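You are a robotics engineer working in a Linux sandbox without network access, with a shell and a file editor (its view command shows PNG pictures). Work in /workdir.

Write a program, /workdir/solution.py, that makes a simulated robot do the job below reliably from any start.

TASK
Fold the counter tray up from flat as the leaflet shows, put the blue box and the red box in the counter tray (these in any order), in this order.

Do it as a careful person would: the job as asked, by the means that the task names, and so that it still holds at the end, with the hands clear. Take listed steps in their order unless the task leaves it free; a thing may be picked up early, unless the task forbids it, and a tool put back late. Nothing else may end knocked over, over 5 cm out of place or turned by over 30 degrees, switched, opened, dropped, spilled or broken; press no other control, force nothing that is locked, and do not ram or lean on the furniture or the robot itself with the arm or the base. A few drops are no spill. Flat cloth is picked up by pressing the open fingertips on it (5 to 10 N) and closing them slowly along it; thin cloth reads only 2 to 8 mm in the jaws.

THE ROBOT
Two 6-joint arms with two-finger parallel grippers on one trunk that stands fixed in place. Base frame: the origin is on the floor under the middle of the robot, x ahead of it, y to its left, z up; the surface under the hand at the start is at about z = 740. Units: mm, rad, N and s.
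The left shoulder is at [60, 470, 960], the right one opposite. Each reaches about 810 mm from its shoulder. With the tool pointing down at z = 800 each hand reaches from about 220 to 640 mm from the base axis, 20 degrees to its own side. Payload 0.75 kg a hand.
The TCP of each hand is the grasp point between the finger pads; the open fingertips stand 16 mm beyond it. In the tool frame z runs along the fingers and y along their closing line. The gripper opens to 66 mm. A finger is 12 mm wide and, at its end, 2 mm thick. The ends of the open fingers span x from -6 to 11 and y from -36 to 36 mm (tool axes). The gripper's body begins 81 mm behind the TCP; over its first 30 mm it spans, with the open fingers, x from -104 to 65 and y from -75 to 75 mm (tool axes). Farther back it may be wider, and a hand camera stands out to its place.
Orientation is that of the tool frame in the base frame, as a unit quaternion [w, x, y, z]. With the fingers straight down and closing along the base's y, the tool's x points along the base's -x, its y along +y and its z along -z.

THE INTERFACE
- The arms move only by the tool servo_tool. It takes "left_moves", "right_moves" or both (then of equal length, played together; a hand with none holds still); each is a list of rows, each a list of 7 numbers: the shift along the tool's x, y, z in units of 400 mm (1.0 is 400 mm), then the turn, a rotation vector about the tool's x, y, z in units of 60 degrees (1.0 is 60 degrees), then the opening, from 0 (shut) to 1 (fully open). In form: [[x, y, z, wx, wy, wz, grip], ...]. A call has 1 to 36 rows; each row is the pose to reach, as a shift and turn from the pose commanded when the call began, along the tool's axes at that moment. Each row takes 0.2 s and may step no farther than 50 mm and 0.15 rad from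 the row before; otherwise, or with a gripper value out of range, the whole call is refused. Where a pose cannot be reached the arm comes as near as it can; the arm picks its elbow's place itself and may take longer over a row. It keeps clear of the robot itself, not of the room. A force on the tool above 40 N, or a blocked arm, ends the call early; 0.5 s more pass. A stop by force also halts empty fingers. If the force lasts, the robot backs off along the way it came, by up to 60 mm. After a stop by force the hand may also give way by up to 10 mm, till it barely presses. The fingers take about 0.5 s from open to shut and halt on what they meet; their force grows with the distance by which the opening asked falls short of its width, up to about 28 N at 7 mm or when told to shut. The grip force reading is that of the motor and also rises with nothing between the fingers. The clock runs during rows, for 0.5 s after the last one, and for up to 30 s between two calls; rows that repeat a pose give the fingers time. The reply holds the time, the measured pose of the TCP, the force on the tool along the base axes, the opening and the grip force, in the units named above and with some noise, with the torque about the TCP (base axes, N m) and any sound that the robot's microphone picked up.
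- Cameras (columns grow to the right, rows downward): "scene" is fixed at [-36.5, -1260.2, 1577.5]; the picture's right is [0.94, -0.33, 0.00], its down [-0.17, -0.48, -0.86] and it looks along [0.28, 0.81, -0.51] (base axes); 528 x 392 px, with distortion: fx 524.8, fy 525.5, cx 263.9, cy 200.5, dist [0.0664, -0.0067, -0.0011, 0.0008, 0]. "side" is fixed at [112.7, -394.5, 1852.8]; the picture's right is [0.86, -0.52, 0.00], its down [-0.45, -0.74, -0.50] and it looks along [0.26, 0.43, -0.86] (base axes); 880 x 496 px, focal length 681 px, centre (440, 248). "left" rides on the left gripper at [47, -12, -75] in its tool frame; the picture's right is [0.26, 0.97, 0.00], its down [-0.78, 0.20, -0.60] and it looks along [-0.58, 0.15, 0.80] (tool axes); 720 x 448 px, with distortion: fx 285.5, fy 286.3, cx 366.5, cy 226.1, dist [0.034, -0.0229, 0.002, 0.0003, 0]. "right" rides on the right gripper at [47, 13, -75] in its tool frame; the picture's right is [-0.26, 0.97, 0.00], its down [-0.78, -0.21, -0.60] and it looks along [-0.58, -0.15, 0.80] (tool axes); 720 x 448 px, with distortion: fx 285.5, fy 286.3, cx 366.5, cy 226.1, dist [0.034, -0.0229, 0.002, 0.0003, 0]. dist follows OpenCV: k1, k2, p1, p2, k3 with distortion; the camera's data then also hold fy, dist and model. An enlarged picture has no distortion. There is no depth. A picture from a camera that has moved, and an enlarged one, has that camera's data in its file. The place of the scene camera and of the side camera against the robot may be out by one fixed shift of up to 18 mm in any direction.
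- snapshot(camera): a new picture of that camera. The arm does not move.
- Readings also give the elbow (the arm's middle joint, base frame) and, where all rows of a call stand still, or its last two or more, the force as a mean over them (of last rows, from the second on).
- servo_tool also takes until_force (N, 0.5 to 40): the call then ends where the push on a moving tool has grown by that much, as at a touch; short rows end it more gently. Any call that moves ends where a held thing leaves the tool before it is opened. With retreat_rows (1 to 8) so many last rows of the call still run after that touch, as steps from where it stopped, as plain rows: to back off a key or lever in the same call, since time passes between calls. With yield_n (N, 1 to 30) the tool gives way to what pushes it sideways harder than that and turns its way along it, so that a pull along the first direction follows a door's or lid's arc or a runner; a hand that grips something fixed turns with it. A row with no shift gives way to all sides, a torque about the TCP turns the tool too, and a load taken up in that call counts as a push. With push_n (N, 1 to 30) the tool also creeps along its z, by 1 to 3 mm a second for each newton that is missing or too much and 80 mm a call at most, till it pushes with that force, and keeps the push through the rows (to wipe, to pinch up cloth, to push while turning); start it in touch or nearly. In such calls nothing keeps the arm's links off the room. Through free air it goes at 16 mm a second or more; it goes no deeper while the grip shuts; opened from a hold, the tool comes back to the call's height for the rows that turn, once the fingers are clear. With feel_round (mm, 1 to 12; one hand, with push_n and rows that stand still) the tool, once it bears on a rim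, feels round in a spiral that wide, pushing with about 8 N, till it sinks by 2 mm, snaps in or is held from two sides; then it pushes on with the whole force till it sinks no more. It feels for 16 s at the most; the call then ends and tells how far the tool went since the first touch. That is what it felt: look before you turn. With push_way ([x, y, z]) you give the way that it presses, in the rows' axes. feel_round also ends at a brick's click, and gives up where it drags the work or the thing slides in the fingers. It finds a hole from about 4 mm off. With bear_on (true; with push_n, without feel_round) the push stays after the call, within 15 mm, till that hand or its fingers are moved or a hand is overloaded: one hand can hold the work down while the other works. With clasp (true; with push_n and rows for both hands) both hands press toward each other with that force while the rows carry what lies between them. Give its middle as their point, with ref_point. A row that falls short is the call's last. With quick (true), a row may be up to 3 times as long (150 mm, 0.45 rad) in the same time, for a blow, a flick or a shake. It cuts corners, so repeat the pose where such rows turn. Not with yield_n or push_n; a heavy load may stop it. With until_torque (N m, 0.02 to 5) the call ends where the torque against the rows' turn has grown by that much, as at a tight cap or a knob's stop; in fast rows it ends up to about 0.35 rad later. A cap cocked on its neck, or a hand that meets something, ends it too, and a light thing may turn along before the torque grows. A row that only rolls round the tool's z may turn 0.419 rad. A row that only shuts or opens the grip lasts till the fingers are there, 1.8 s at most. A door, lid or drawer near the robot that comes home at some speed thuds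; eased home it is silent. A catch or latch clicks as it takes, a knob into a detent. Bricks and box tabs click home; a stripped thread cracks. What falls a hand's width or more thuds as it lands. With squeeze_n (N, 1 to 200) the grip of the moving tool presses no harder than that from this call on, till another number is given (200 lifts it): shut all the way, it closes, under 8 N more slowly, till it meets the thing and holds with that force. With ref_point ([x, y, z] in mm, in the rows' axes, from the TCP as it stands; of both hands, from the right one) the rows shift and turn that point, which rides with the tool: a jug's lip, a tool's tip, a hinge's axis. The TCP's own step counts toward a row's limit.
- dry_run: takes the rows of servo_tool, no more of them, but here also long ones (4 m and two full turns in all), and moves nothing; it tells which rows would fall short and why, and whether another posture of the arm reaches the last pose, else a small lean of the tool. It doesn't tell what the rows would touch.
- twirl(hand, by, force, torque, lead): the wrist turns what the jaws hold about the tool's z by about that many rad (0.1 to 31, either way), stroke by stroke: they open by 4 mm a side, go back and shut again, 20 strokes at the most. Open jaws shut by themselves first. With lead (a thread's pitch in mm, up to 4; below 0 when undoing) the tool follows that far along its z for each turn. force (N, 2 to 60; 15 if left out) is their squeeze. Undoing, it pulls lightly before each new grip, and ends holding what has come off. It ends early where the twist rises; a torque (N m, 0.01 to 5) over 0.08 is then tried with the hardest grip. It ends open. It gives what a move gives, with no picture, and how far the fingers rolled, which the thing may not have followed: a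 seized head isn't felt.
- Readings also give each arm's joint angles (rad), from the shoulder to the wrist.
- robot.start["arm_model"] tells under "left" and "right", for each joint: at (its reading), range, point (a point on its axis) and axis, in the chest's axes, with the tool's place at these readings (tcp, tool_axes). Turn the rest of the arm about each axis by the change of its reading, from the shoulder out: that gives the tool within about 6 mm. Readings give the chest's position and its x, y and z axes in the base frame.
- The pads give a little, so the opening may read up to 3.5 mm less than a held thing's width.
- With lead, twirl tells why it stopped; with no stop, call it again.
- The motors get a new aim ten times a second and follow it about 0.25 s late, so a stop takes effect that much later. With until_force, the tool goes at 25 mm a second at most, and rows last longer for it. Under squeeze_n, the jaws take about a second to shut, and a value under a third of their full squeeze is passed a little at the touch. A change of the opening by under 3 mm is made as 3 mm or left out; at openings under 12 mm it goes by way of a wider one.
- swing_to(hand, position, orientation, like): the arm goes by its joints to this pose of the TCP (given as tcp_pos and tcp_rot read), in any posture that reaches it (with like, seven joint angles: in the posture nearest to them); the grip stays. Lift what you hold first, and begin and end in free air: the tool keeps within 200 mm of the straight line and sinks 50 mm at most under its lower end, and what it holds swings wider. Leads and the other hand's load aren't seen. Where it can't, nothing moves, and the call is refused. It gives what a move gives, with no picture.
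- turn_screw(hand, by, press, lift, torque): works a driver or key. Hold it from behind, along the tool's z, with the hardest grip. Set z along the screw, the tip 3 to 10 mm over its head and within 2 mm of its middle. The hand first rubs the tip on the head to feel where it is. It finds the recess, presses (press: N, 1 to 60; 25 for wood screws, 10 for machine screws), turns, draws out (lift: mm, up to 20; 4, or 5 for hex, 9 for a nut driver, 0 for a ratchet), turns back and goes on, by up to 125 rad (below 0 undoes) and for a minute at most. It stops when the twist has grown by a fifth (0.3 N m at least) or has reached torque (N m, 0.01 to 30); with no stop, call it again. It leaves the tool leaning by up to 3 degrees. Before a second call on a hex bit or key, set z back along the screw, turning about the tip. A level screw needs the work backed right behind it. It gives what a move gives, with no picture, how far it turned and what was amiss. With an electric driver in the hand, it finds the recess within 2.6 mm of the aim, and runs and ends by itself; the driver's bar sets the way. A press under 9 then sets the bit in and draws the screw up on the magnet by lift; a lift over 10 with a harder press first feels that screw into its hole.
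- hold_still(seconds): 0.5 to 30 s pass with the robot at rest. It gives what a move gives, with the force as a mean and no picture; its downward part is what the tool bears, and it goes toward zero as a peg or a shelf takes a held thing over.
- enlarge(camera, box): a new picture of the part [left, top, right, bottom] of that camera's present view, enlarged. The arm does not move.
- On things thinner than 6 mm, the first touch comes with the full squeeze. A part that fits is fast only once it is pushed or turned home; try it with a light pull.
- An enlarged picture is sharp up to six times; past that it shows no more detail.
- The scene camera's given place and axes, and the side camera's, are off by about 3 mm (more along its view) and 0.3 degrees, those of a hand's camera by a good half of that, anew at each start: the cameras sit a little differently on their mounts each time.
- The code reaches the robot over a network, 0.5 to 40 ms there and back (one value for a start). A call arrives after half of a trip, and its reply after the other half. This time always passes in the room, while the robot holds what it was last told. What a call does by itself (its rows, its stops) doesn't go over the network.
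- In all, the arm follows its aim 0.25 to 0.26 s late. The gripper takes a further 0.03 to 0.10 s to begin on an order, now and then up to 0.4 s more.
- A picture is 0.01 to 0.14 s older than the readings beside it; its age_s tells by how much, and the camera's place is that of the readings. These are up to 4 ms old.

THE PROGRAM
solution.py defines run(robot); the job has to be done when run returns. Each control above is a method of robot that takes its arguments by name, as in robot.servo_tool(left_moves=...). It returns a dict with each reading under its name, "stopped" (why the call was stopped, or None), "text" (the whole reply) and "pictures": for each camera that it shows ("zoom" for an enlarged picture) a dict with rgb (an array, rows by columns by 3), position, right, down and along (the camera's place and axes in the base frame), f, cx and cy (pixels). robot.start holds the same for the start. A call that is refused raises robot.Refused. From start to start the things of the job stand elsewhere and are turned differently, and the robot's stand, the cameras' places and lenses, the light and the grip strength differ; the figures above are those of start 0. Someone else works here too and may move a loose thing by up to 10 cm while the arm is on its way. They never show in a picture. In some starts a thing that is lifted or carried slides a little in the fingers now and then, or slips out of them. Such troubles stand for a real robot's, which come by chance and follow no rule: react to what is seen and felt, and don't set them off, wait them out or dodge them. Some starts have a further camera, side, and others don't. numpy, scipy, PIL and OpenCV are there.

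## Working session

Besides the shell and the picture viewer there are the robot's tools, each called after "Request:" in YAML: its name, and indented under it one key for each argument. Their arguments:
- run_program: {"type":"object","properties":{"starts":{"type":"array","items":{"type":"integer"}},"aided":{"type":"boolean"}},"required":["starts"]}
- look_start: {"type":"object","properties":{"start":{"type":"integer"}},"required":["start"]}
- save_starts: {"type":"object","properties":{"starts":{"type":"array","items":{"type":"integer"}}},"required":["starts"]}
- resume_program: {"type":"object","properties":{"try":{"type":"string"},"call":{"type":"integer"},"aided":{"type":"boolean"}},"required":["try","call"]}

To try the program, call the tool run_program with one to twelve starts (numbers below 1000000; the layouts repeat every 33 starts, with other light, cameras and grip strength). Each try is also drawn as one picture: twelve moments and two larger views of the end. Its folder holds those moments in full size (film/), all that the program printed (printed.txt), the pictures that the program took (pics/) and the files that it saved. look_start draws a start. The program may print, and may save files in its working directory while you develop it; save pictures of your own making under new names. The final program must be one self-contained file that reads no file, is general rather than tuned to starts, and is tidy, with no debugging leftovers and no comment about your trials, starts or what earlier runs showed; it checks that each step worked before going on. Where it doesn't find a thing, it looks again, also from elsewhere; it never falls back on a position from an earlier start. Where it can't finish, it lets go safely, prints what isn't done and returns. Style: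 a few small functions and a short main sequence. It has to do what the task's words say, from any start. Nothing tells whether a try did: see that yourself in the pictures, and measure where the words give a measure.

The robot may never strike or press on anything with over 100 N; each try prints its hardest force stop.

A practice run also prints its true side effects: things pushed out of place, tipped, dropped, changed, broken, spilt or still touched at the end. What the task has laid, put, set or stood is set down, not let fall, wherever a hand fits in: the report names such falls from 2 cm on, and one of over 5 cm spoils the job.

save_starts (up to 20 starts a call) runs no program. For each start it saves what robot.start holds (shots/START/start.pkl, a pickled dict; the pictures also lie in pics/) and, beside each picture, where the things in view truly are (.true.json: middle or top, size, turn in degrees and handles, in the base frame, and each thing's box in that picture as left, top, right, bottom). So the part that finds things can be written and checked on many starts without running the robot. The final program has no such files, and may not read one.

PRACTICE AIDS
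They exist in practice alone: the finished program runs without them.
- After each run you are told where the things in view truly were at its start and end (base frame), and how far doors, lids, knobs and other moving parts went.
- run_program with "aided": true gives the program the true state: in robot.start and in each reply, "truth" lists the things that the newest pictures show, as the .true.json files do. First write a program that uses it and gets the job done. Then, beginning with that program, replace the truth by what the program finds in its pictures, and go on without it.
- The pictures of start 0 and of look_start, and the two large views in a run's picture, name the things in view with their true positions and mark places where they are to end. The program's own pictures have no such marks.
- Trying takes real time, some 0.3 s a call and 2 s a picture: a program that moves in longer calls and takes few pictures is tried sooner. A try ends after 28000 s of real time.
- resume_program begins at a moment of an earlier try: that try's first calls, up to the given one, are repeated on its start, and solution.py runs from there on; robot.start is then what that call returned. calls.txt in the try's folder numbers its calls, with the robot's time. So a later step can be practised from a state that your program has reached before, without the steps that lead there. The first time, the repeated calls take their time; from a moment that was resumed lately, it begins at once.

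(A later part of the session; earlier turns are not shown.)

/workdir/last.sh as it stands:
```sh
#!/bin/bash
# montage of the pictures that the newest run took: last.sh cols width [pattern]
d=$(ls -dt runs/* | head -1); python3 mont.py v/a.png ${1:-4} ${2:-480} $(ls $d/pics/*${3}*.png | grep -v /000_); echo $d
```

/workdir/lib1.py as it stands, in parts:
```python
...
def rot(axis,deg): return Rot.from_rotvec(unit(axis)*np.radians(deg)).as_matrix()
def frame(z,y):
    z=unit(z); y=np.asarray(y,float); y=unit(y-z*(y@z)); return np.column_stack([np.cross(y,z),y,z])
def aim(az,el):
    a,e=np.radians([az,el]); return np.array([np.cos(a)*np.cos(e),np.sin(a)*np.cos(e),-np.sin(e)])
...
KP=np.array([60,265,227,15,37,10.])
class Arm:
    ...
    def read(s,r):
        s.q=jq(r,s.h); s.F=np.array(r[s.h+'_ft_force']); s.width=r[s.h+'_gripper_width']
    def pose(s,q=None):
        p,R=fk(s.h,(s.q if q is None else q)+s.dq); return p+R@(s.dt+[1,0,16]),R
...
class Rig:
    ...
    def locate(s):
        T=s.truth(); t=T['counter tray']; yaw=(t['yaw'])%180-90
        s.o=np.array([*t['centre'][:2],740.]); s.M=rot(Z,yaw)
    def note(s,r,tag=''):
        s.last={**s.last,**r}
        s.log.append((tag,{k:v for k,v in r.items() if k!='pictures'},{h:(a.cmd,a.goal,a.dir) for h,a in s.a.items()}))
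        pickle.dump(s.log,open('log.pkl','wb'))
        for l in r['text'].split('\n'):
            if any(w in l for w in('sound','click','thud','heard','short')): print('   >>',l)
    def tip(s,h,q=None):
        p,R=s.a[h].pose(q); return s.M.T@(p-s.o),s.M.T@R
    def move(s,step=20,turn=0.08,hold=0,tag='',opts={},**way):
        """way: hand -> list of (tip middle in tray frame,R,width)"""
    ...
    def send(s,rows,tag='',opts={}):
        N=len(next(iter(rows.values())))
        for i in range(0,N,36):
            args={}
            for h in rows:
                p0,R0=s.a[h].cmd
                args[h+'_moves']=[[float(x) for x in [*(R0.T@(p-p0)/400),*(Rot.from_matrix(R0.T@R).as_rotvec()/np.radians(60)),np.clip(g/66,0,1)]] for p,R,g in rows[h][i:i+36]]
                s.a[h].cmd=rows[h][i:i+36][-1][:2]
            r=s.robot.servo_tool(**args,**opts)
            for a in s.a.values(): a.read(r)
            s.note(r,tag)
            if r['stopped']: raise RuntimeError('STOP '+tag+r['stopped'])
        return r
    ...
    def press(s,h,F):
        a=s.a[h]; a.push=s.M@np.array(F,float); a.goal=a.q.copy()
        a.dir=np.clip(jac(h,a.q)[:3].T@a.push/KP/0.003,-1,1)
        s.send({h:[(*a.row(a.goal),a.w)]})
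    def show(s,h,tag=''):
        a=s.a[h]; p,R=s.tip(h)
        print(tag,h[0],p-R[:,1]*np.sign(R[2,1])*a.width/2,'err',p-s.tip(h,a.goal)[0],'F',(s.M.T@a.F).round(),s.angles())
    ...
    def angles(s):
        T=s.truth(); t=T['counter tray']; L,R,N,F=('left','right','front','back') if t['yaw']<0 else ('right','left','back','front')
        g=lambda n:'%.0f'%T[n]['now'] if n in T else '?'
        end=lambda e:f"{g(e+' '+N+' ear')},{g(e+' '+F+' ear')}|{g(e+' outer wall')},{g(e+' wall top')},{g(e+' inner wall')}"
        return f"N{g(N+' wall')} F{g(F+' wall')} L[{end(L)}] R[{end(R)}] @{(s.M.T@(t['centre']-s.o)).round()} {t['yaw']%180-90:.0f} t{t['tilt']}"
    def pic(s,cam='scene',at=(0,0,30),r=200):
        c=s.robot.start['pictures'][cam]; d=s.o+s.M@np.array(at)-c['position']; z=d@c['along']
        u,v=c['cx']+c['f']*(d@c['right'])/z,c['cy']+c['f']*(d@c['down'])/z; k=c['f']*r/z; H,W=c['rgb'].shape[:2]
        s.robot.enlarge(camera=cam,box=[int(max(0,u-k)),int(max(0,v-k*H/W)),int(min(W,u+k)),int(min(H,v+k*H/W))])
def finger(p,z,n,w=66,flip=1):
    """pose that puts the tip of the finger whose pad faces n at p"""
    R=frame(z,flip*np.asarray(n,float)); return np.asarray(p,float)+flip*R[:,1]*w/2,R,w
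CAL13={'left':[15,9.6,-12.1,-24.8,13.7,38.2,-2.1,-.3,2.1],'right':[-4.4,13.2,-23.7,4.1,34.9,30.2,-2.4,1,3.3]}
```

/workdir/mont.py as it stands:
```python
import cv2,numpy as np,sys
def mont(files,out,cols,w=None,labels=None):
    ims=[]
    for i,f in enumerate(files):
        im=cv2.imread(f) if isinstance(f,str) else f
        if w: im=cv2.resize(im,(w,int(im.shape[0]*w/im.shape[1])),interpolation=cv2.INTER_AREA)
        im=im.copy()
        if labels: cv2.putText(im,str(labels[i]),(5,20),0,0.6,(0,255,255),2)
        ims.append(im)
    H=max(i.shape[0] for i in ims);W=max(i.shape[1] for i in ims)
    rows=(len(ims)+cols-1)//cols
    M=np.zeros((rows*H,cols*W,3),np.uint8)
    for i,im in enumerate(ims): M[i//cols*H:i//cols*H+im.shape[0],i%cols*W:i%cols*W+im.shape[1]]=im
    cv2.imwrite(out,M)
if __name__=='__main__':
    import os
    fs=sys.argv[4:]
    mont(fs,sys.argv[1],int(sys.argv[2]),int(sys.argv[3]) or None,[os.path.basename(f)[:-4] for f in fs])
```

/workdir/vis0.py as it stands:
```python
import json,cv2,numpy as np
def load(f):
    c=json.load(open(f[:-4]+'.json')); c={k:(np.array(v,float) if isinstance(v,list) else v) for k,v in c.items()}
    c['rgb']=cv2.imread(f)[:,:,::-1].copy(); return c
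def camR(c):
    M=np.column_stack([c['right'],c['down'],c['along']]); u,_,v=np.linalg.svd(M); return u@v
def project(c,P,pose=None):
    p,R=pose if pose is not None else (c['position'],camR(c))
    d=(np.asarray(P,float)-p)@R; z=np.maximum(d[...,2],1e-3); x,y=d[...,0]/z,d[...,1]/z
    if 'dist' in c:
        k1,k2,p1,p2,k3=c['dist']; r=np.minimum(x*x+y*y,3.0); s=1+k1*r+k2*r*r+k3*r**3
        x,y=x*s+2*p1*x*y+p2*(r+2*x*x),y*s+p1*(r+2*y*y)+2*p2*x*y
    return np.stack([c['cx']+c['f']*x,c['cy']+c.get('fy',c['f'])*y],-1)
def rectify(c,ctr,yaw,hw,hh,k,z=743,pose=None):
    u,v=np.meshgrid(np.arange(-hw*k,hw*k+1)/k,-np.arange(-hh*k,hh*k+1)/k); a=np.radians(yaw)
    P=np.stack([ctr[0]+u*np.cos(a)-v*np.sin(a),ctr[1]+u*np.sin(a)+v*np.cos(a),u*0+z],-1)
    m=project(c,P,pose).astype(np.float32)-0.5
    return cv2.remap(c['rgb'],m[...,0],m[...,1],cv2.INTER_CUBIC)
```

View /workdir/v/a.png

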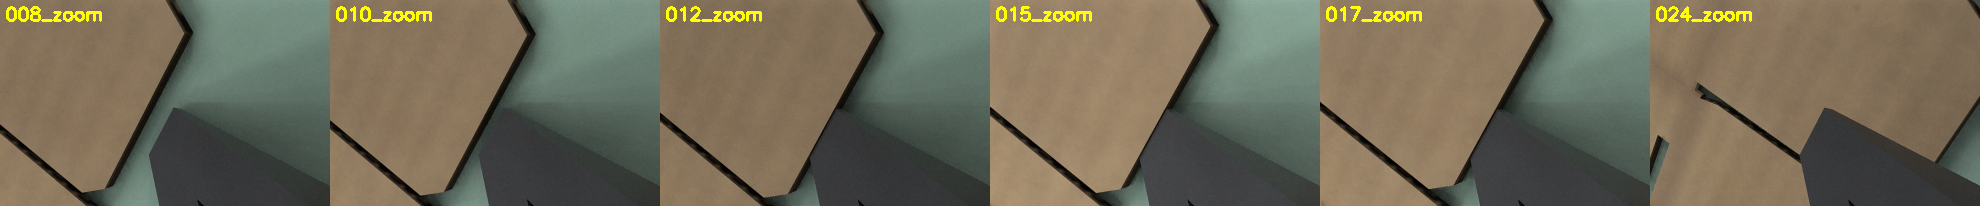

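```bash
cd /workdir; cat > e4.py <<'E'
def run(robot):
    G=Rig(robot,CAL13)
    H=frame(aim(75,50),aim(165,0))
    z=aim(-90,40); S=lambda x,y,zz,z=z:finger([x,y,zz],z,Z,66,-1)
    G.move(right=[([-25,-50,120],H,66)],left=[S(-87,160,100)])
    G.move(right=[([-25,-50,6],H,66)],left=[S(-87,160,10)])
    for f in (8,18): G.press('right',[0,0,-f])
    G.locate()
    G.move(left=[S(-87,160,20),S(-87,149,10),S(-87,149,0)])
    G.move(left=[S(-87,139,0)],step=3); G.show('left')
    G.press('left',[0,-7,-1]); G.show('left')
    p,R=G.tip('left')
    for zz in (2,4,7,11,16):
        G.move(left=[(p+[0,-zz*zz/118,zz],R,66)],step=2); G.show('left',zz)
    robot.enlarge(camera='left',box=[380,130,540,230])
    G.a['left'].push*=0
    A=lambda d,r=45:S(-87,87.5+r*np.cos(np.radians(d)),1.5+r*np.sin(np.radians(d)))
    for d,b in ((25,2),(45,5),(70,15),(95,30),(120,45),(145,60)):
        G.move(left=[A(e) for e in np.linspace(d-25,d,4)[1 if d>25 else 2:]]); print(d,G.angles())
        G.move(left=[A(e) for e in np.linspace(d,b,6)]); print('   back',G.angles())
    G.note(robot.hold_still(seconds=20)); print(G.angles())
    G.pic()
E
cat kin.py lib1.py e4.py > solution.py; python3 fake.py 13
```

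```text
calls 24
left [ 0.6  0.2  1.3  0.   0.4 -1.2] [0.8 0.8 2.1 2.3 1.5 0.7]
right [ 0.6  0.5  1.1 -0.   0.5 -1.8] [0.8 1.1 1.4 1.1 1.4 0.7]!! row too long 13
```

Request:
run_program:
  starts: [13]
  aided: true

```text
start 13: the program ran to its end; ended at 57 s after 27 calls; force stops 0; side effects: tray is still touched; picture: runs/012_start13/film.png
truly, at the start (base frame, mm): counter tray middle [451.0, 4.0, 741.0], turned -77.0 degrees; blue box middle [276.0, 392.0, 761.0], turned -19.0 degrees; counter tray inside top [455.0, 5.0, 743.0], turned -77.0 degrees; red box middle [354.0, -208.0, 761.0], turned 110.0 degrees; counter tray right front ear middle [387.0, -129.0, 741.0], turned to 0.0 degrees (shut 90.0, open 0.0); counter tray right outer wall middle [478.0, -113.0, 741.0], turned to 0.0 degrees (shut 90.0, open 0.0); counter tray right wall top middle [485.0, -145.0, 741.0], turned to 0.0 degrees (shut 90.0, open 0.0); counter tray right inner wall middle [492.0, -176.0, 741.0], turned to 0.0 degrees (shut 90.0, open 0.0); counter tray front wall middle [360.0, -16.0, 741.0], turned to 0.0 degrees (shut 90.0, open 0.0); counter tray right back ear middle [566.0, -89.0, 741.0], turned to 0.0 degrees (shut 90.0, open 0.0); counter tray back wall middle [542.0, 24.0, 741.0], turned to 0.0 degrees (shut 90.0, open 0.0); counter tray left inner wall middle [411.0, 184.0, 741.0], turned to 0.0 degrees (shut 90.0, open 0.0); counter tray left wall top middle [418.0, 153.0, 741.0], turned to 0.0 degrees (shut 90.0, open 0.0); counter tray left front ear middle [336.0, 97.0, 741.0], turned to 0.0 degrees (shut 90.0, open 0.0); counter tray left outer wall middle [425.0, 121.0, 741.0], turned to 0.0 degrees (shut 90.0, open 0.0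); counter tray left back ear middle [515.0, 137.0, 741.0], turned to 0.0 degrees (shut 90.0, open 0.0)
truly, at the end (base frame, mm): counter tray middle [452.0, -3.0, 742.0], turned -77.0 degrees; blue box middle [276.0, 392.0, 761.0], turned -19.0 degrees; counter tray inside top [456.0, -2.0, 743.0], turned -77.0 degrees; red box middle [354.0, -208.0, 761.0], turned 110.0 degrees; counter tray left front ear middle [341.0, 72.0, 768.0], turned to 67.5 degrees (shut 90.0, open 0.0); counter tray right outer wall middle [480.0, -120.0, 742.0], turned to 0.0 degrees (shut 90.0, open 0.0); counter tray right front ear middle [390.0, -137.0, 742.0], turned to 0.0 degrees (shut 90.0, open 0.0); counter tray right wall top middle [487.0, -151.0, 742.0], turned to 0.0 degrees (shut 90.0, open 0.0); counter tray front wall middle [362.0, -24.0, 741.0], turned to 0.0 degrees (shut 90.0, open 0.0); counter tray left outer wall middle [425.0, 114.0, 742.0], turned to 0.1 degrees (shut 90.0, open 0.0); counter tray left wall top middle [418.0, 146.0, 742.0], turned to -0.0 degrees (shut 90.0, open 0.0); counter tray right inner wall middle [495.0, -182.0, 742.0], turned to -0.0 degrees (shut 90.0, open 0.0); counter tray right back ear middle [568.0, -95.0, 742.0], turned to 0.0 degrees (shut 90.0, open 0.0); counter tray left inner wall middle [410.0, 177.0, 742.0], turned to -0.0 degrees (shut 90.0, open 0.0); counter tray back wall middle [543.0, 19.0, 742.0], turned to 0.0 degrees (shut 90.0, open 0.0); counter tray left back ear middle [515.0, 131.0, 742.0], turned to 0.0 degrees (shut 90.0, open 0.0)
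truly, parts that move: counter tray right front ear turns from 90 (shut) to 0 (open) degrees: 0 at the start, 0 to 0 on the way, 0 at the end; counter tray right outer wall turns from 90 (shut) to 0 (open) degrees: 0 at the start, 0 to 0 on the way, 0 at the end; counter tray right wall top turns from 90 (shut) to 0 (open) degrees: 0 at the start, 0 to 0 on the way, 0 at the end; counter tray right inner wall turns from 90 (shut) to 0 (open) degrees: 0 at the start, 0 to 0 on the way, -0 at the end; counter tray front wall turns from 90 (shut) to 0 (open) degrees: 0 at the start, 0 to 0.5 on the way, 0 at the end; counter tray right back ear turns from 90 (shut) to 0 (open) degrees: 0 at the start, 0 to 0 on the way, 0 at the end; counter tray back wall turns from 90 (shut) to 0 (open) degrees: 0 at the start, 0 to 0 on the way, 0 at the end; counter tray left inner wall turns from 90 (shut) to 0 (open) degrees: 0 at the start, 0 to 0 on the way, -0 at the end
 l [-82.2 143.2  -1.2] err [ 5.2  3.9 -1.4] F [-5. 15. 10.] N0 F0 L[0,0|0,-0,-0] R[0,0|0,0,-0] @[-1. -1.  2.] 13 t0
 l [-85.5 138.9   1. ] err [-3.6 -4.   2.4] F [ 1. 12. -2.] N0 F0 L[1,0|0,-0,-0] R[0,0|0,0,-0] @[-2. -3.  2.] 14 t0
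2 l [-88.4 138.2   0.8] err [-2.7 -0.8 -2.2] F [ 2. 15. -7.] N0 F0 L[1,0|0,-0,-0] R[0,0|0,0,-0] @[-3. -2.  2.] 14 t0
4 l [-89.2 137.7   2.8] err [-3.9 -1.3 -2.3] F [ 3. 13. -6.] N0 F0 L[3,0|0,-0,-0] R[0,0|0,0,-0] @[-3. -2.  2.] 14 t0
7 l [-89.2 136.9   7.4] err [-3.8 -1.7 -0.6] F [ 2.  9. -6.] N0 F0 L[6,0|0,-0,-0] R[0,0|0,0,-0] @[-3. -3.  2.] 14 t0
11 l [-90.4 136.3  10.5] err [-5.2 -1.7 -1.5] F [ 0. 11. -6.] N0 F0 L[10,0|0,-0,-0] R[0,0|0,0,-0] @[-3. -3.  2.] 14 t0
16 l [-89.9 135.3  16.1] err [-4.6 -1.6 -1. ] F [-1. 13. -5.] N0 F0 L[15,0|0,-0,-0] R[0,0|0,0,-0] @[-3. -3.  2.] 14 t0
25 N0 F0 L[12,0|0,-0,-0] R[0,0|0,0,-0] @[-3. -3.  2.] 14 t0
   back N0 F0 L[-0,0|0,-0,-0] R[0,0|0,0,-0] @[-3. -4.  2.] 14 t0
45 N-0 F0 L[30,0|0,-0,-0] R[0,0|0,0,-0] @[-1. -6.  2.] 13 t0
   back N0 F0 L[3,0|0,-0,-0] R[0,0|0,0,-0] @[-1. -7.  2.] 13 t0
70 N0 F0 L[56,0|0,-0,-0] R[0,0|0,0,-0] @[-1. -7.  2.] 13 t0
   back N0 F0 L[26,0|0,-0,-0] R[0,0|0,0,-0] @[-1. -7.  2.] 13 t0
95 N0 F0 L[79,0|0,-0,-0] R[0,0|0,0,-0] @[-1. -7.  2.] 13 t0
   back N0 F0 L[38,0|0,-0,-0] R[0,0|0,0,-0] @[-1. -7.  2.] 13 t0
120 N0 F0 L[107,0|0,-0,-0] R[0,0|0,0,-0] @[-1. -7.  2.] 13 t0
   back N0 F0 L[52,0|0,-0,-0] R[0,0|0,0,-0] @[-1. -7.  2.] 13 t0
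145 N-0 F0 L[135,0|0,-0,-0] R[0,0|0,0,-0] @[-2. -7.  2.] 13 t0
   back N0 F0 L[68,0|0,-0,-0] R[0,0|0,0,-0] @[-2. -7.  2.] 13 t0
N0 F0 L[68,0|0,-0,-0] R[0,0|0,0,-0] @[-2. -7.  2.] 13 t0
```

```bash
cd /workdir
python3 - <<'E'
s=open('/workdir/lib1.py').read()
s=s.replace("""        N=len(next(iter(rows.values())))
        for i in range(0,N,36):""","""        fine={h:[] for h in rows}; prev={h:s.a[h].cmd for h in rows}
        for i in range(len(next(iter(rows.values())))):
            rv={h:Rot.from_matrix(prev[h][1].T@rows[h][i][1]).as_rotvec() for h in rows}
            k=int(np.ceil(max(max(1,np.linalg.norm(rv[h])/.145,np.linalg.norm(rows[h][i][0]-prev[h][0])/48) for h in rows)))
            for h in rows:
                p,R,g=rows[h][i]; p0,R0=prev[h]
                fine[h]+=[(p0+(p-p0)*j/k,R0@Rot.from_rotvec(rv[h]*j/k).as_matrix(),g) for j in range(1,k+1)]; prev[h]=(p,R)
        rows=fine
        N=len(next(iter(rows.values())))
        for i in range(0,N,36):""")
open('/workdir/lib1.py','w').write(s)
s=open('/workdir/e4.py').read()
s=s[:s.index("    for d,b in")]+"""    def sweep(a,b): G.move(left=[A(e) for e in np.linspace(a,b,8)]); print(b,G.angles())
    sweep(20,125); sweep(125,50); sweep(50,125); sweep(125,50); sweep(50,125)
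    G.note(robot.hold_still(seconds=30)); sweep(125,50); sweep(50,145)
    for y,zz in ((50,20),(50,14),(50,9),(50,5),(50,2)):
        G.move(left=[S(-87,y,zz)]); G.show('left')
    G.pic()
    G.move(left=[S(-87,50,25)]); sweep(145,70)
    G.pic()
"""
open('/workdir/e5.py','w').write(s)
E
cat kin.py lib1.py e5.py > solution.py; python3 fake.py 13
```

```text
calls 26
left [ 0.6  0.2  1.3  0.   0.4 -1.2] [0.8 0.9 2.1 2.3 1.5 0.7]
right [ 0.6  0.5  1.1 -0.   0.5 -1.8] [0.8 1.1 1.4 1.1 1.4 0.7]
```

Request:
run_program:
  starts: [13]
  aided: true

```text
start 13: the program ran to its end; ended at 69 s after 30 calls; force stops 0; side effects: tray is still touched; picture: runs/013_start13/film.png
truly, at the start (base frame, mm): counter tray middle [451.0, 4.0, 741.0], turned -77.0 degrees; blue box middle [276.0, 392.0, 761.0], turned -19.0 degrees; counter tray inside top [455.0, 5.0, 743.0], turned -77.0 degrees; red box middle [354.0, -208.0, 761.0], turned 110.0 degrees; counter tray right front ear middle [387.0, -129.0, 741.0], turned to 0.0 degrees (shut 90.0, open 0.0); counter tray right outer wall middle [478.0, -113.0, 741.0], turned to 0.0 degrees (shut 90.0, open 0.0); counter tray right wall top middle [485.0, -145.0, 741.0], turned to 0.0 degrees (shut 90.0, open 0.0); counter tray right inner wall middle [492.0, -176.0, 741.0], turned to 0.0 degrees (shut 90.0, open 0.0); counter tray front wall middle [360.0, -16.0, 741.0], turned to 0.0 degrees (shut 90.0, open 0.0); counter tray right back ear middle [566.0, -89.0, 741.0], turned to 0.0 degrees (shut 90.0, open 0.0); counter tray back wall middle [542.0, 24.0, 741.0], turned to 0.0 degrees (shut 90.0, open 0.0); counter tray left inner wall middle [411.0, 184.0, 741.0], turned to 0.0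 degrees (shut 90.0, open 0.0); counter tray left wall top middle [418.0, 153.0, 741.0], turned to 0.0 degrees (shut 90.0, open 0.0); counter tray left front ear middle [336.0, 97.0, 741.0], turned to 0.0 degrees (shut 90.0, open 0.0); counter tray left outer wall middle [425.0, 121.0, 741.0], turned to 0.0 degrees (shut 90.0, open 0.0); counter tray left back ear middle [515.0, 137.0, 741.0], turned to 0.0 degrees (shut 90.0, open 0.0)
truly, at the end (base frame, mm): counter tray middle [450.0, -1.0, 742.0], turned -76.0 degrees; blue box middle [276.0, 392.0, 761.0], turned -19.0 degrees; counter tray inside top [454.0, 0.0, 743.0], turned -76.0 degrees; red box middle [354.0, -208.0, 761.0], turned 110.0 degrees; counter tray right outer wall middle [479.0, -117.0, 742.0], turned to 0.0 degrees (shut 90.0, open 0.0); counter tray left front ear middle [333.0, 90.0, 742.0], turned to 0.0 degrees (shut 90.0, open 0.0); counter tray right front ear middle [389.0, -135.0, 742.0], turned to 0.0 degrees (shut 90.0, open 0.0); counter tray right wall top middle [487.0, -149.0, 742.0], turned to 0.0 degrees (shut 90.0, open 0.0); counter tray front wall middle [359.0, -23.0, 741.0], turned to 0.0 degrees (shut 90.0, open 0.0); counter tray left outer wall middle [421.0, 116.0, 742.0], turned to 0.1 degrees (shut 90.0, open 0.0); counter tray right inner wall middle [494.0, -179.0, 742.0], turned to -0.0 degrees (shut 90.0, open 0.0); counter tray left wall top middle [413.0, 147.0, 742.0], turned to -0.0 degrees (shut 90.0, open 0.0); counter tray right back ear middle [567.0, -91.0, 742.0], turned to -0.0 degrees (shut 90.0, open 0.0); counter tray back wall middle [540.0, 22.0, 742.0], turned to 0.0 degrees (shut 90.0, open 0.0); counter tray left inner wall middle [405.0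, 178.0, 742.0], turned to -0.0 degrees (shut 90.0, open 0.0); counter tray left back ear middle [511.0, 134.0, 742.0], turned to 0.0 degrees (shut 90.0, open 0.0)
truly, parts that move: counter tray right front ear turns from 90 (shut) to 0 (open) degrees: 0 at the start, 0 to 0 on the way, 0 at the end; counter tray right outer wall turns from 90 (shut) to 0 (open) degrees: 0 at the start, 0 to 0.1 on the way, 0 at the end; counter tray right wall top turns from 90 (shut) to 0 (open) degrees: 0 at the start, 0 to 0 on the way, 0 at the end; counter tray right inner wall turns from 90 (shut) to 0 (open) degrees: 0 at the start, 0 to 0 on the way, -0 at the end; counter tray front wall turns from 90 (shut) to 0 (open) degrees: 0 at the start, 0 to 0 on the way, 0 at the end; counter tray right back ear turns from 90 (shut) to 0 (open) degrees: 0 at the start, 0 to 0 on the way, -0 at the end; counter tray back wall turns from 90 (shut) to 0 (open) degrees: 0 at the start, 0 to 0 on the way, 0 at the end; counter tray left inner wall turns from 90 (shut) to 0 (open) degrees: 0 at the start, 0 to 0 on the way, -0 at the end
 l [-82.1 142.5  -0.8] err [ 5.3  3.3 -1.1] F [-5. 14. 11.] N0 F0 L[0,0|0,-0,-0] R[0,0|0,0,-0] @[-1. -1.  2.] 13 t0
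 l [-83.1 138.9   0.9] err [-1.1 -3.4  2. ] F [ 3. 13. -3.] N0 F0 L[2,0|0,-0,-0] R[0,0|0,0,-0] @[-3. -3.  2.] 14 t0
2 l [-85.5 138.    0.9] err [-2.2 -0.9 -2. ] F [ 1. 16. -6.] N0 F0 L[2,0|0,-0,-0] R[0,0|0,0,-0] @[-3. -3.  2.] 14 t0
4 l [-87.1 137.8   2.6] err [-4.1 -1.  -2.4] F [ 2. 13. -6.] N0 F0 L[3,0|0,-0,-0] R[0,0|0,0,-0] @[-3. -3.  2.] 14 t0
7 l [-87.  136.8   7.1] err [-4.2 -1.9 -0.9] F [ 3.  9. -7.] N0 F0 L[8,0|0,-0,-0] R[0,0|0,0,-0] @[-3. -3.  2.] 14 t0
11 l [-89.6 130.1  16.2] err [-7.1 -7.6  4.5] F [-1.  1. -6.] N0 F0 L[0,0|0,-0,-0] R[0,0|0,0,-0] @[-3. -3.  2.] 14 t0
16 l [-90.5 126.8  21.8] err [-8.  -9.6  5.2] F [-0.  2. -5.] N0 F0 L[0,0|0,-0,-0] R[0,0|0,0,-0] @[-3. -3.  2.] 14 t0
125 N0 F0 L[0,0|0,-0,-0] R[0,0|0,0,-0] @[-3. -3.  2.] 14 t0
50 N0 F0 L[0,0|0,-0,-0] R[0,0|0,0,-0] @[-3. -3.  2.] 14 t0
125 N0 F0 L[0,0|0,-0,-0] R[0,0|0,0,-0] @[-3. -3.  2.] 14 t0
50 N0 F0 L[0,0|0,-0,-0] R[0,0|0,0,-0] @[-3. -3.  2.] 14 t0
125 N0 F0 L[0,0|0,-0,-0] R[0,0|0,0,-0] @[-3. -3.  2.] 14 t0
50 N0 F0 L[0,0|0,-0,-0] R[0,0|0,0,-0] @[-3. -4.  2.] 14 t0
145 N0 F0 L[0,0|0,-0,-0] R[0,0|0,0,-0] @[-3. -4.  2.] 14 t0
 l [-85.5  50.3  18.9] err [ 1.6  0.  -1.3] F [-4.  7.  4.] N0 F0 L[0,0|0,-0,-0] R[0,0|0,0,-0] @[-3. -4.  2.] 14 t0
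 l [-86.3  50.2  12.3] err [ 0.9 -0.  -1.8] F [-2.  4.  4.] N0 F0 L[0,0|0,-0,-0] R[0,0|0,0,-0] @[-3. -4.  2.] 14 t0
 l [-86.3  49.9   7. ] err [ 0.8 -0.3 -2. ] F [-3.  6.  5.] N0 F0 L[0,0|0,-0,-0] R[0,0|0,0,-0] @[-3. -4.  2.] 14 t0
 l [-86.2  50.1   3.6] err [ 0.9 -0.1 -1.5] F [-3.  6.  5.] N0 F0 L[0,0|0,-0,-0] R[0,0|0,0,-0] @[-3. -4.  2.] 14 t0
 l [-85.8  48.9   2.8] err [ 1.2 -1.1  0.7] F [-2.  5.  6.] N0 F0 L[0,0|0,-0,-0] R[0,0|0,0,-0] @[-3. -4.  2.] 14 t0
70 N0 F0 L[0,0|0,-0,-0] R[0,-0|0,0,-0] @[-3. -4.  2.] 14 t0
```

```bash
cd /workdir; cat > an5.py <<'E'
exec(open('kin.py').read()+open('lib1.py').read())
log=pickle.load(open('runs/012_start13/log.pkl','rb'))
for tag,r,st in log[5:]:
    a=Arm('left',r,CAL13['left']); p,R=a.pose(); p=p+R[:,1]*a.width/2
    T={t['name']:t for t in r['truth']}; e=T['counter tray left front ear']; M=rot(Z,T['counter tray']['yaw']%180-90)
    d=M.T@(p-e['pivot']); print(d,'r %.1f ang %.0f'%(np.hypot(d[1],d[2]),np.degrees(np.arctan2(d[2],d[1]))),e['now'],M.T@a.F,a.width)
E
python3 an5.py; python3 mont.py v/a.png 2 600 runs/012_start13/pics/*zoom.png
```

```text
[11.6 55.8 -3.2] r 55.9 ang -3 0.1 [-4.9 14.8 10.4] 66.1
[12.1 54.9 -1. ] r 54.9 ang -1 1.1 [ 1.7 12.1 -2.4] 66.1
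[11.6 55.6 -1.2] r 55.6 ang -1 1.3 [ 1.8 15.1 -6.9] 66.1
[10.8 55.1  0.8] r 55.1 ang 1 3.1 [ 2.8 12.5 -6.1] 66.1
[10.8 54.3  5.4] r 54.6 ang 6 6.0 [ 2.2  8.9 -6.1] 66.1
[ 9.6 53.8  9.5] r 54.6 ang 10 9.5 [ 0.3 10.6 -5.5] 66.1
[10.3 53.7 15.1] r 55.8 ang 16 15.0 [-0.3 12.7 -4.7] 66.1
[10.2 53.5 11.8] r 54.8 ang 12 11.9 [-2.  13.  -3.5] 66.1
[10.3 55.5 -1.1] r 55.5 ang -1 -0.0 [-5.  10.1 11.1] 66.1
[11.2 45.9 30.9] r 55.3 ang 34 30.5 [-5.8 18.   3.9] 66.1
[10.2 55.1  2.6] r 55.2 ang 3 2.6 [1.7 0.5 3.3] 66.1
[10.3 25.  38.7] r 46.1 ang 57 56.3 [-0.9  3.8 -2.8] 66.1
[ 6.9 51.1 11.8] r 52.4 ang 13 25.7 [-0.1 -3.1  3.7] 66.1
[10.6  5.8 42. ] r 42.4 ang 82 79.4 [-3.1  6.5  4.4] 66.1
[10.6 46.2 18.8] r 49.9 ang 22 37.8 [-0.2 -1.4  2.5] 66.1
[ 11.2 -14.3  34.8] r 37.6 ang 112 106.7 [-3.4  7.6  2.9] 66.1
[10.4 39.4 27.8] r 48.2 ang 35 52.3 [ 0.6 -2.4  2.6] 66.1
[ 11.8 -28.7  24.9] r 38.0 ang 139 134.6 [-1.8  7.6  5.3] 65.9
[ 8.6 31.3 40. ] r 50.8 ang 52 67.6 [ 4.  -6.1 -5.5] 66.1
[ 8.8 31.5 43.3] r 53.5 ang 54 67.5 [ 2.1 -1.9 -3.1] 66.1
```

View /workdir/v/a.png

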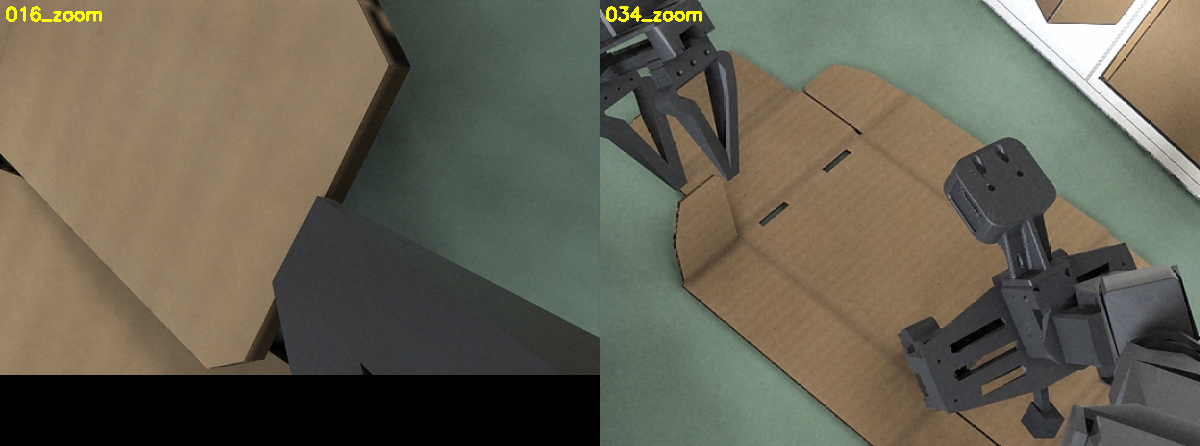

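```bash
cd /workdir
python3 - <<'E'
from vis0 import *
from mont import mont
ims=[]
for s in range(33):
    c=load(f'shots/{s}/pics/000_side.png'); k=.28
    im=rectify(c,[500,50],-90,650,400,k,740)[:,:,::-1].copy()
    im=cv2.convertScaleAbs(im,alpha=1.3)
    for x in range(200,901,100):
        for y in range(-500,700,100): cv2.circle(im,(int((700-y)*k),int((900-x)*k)),2 if (x,y)==(400,0) else 0,(0,255,255),-1)
    ims.append(im)
mont(ims,'v/a.png',5,None,range(33))
E
```

```text
(no output)
```

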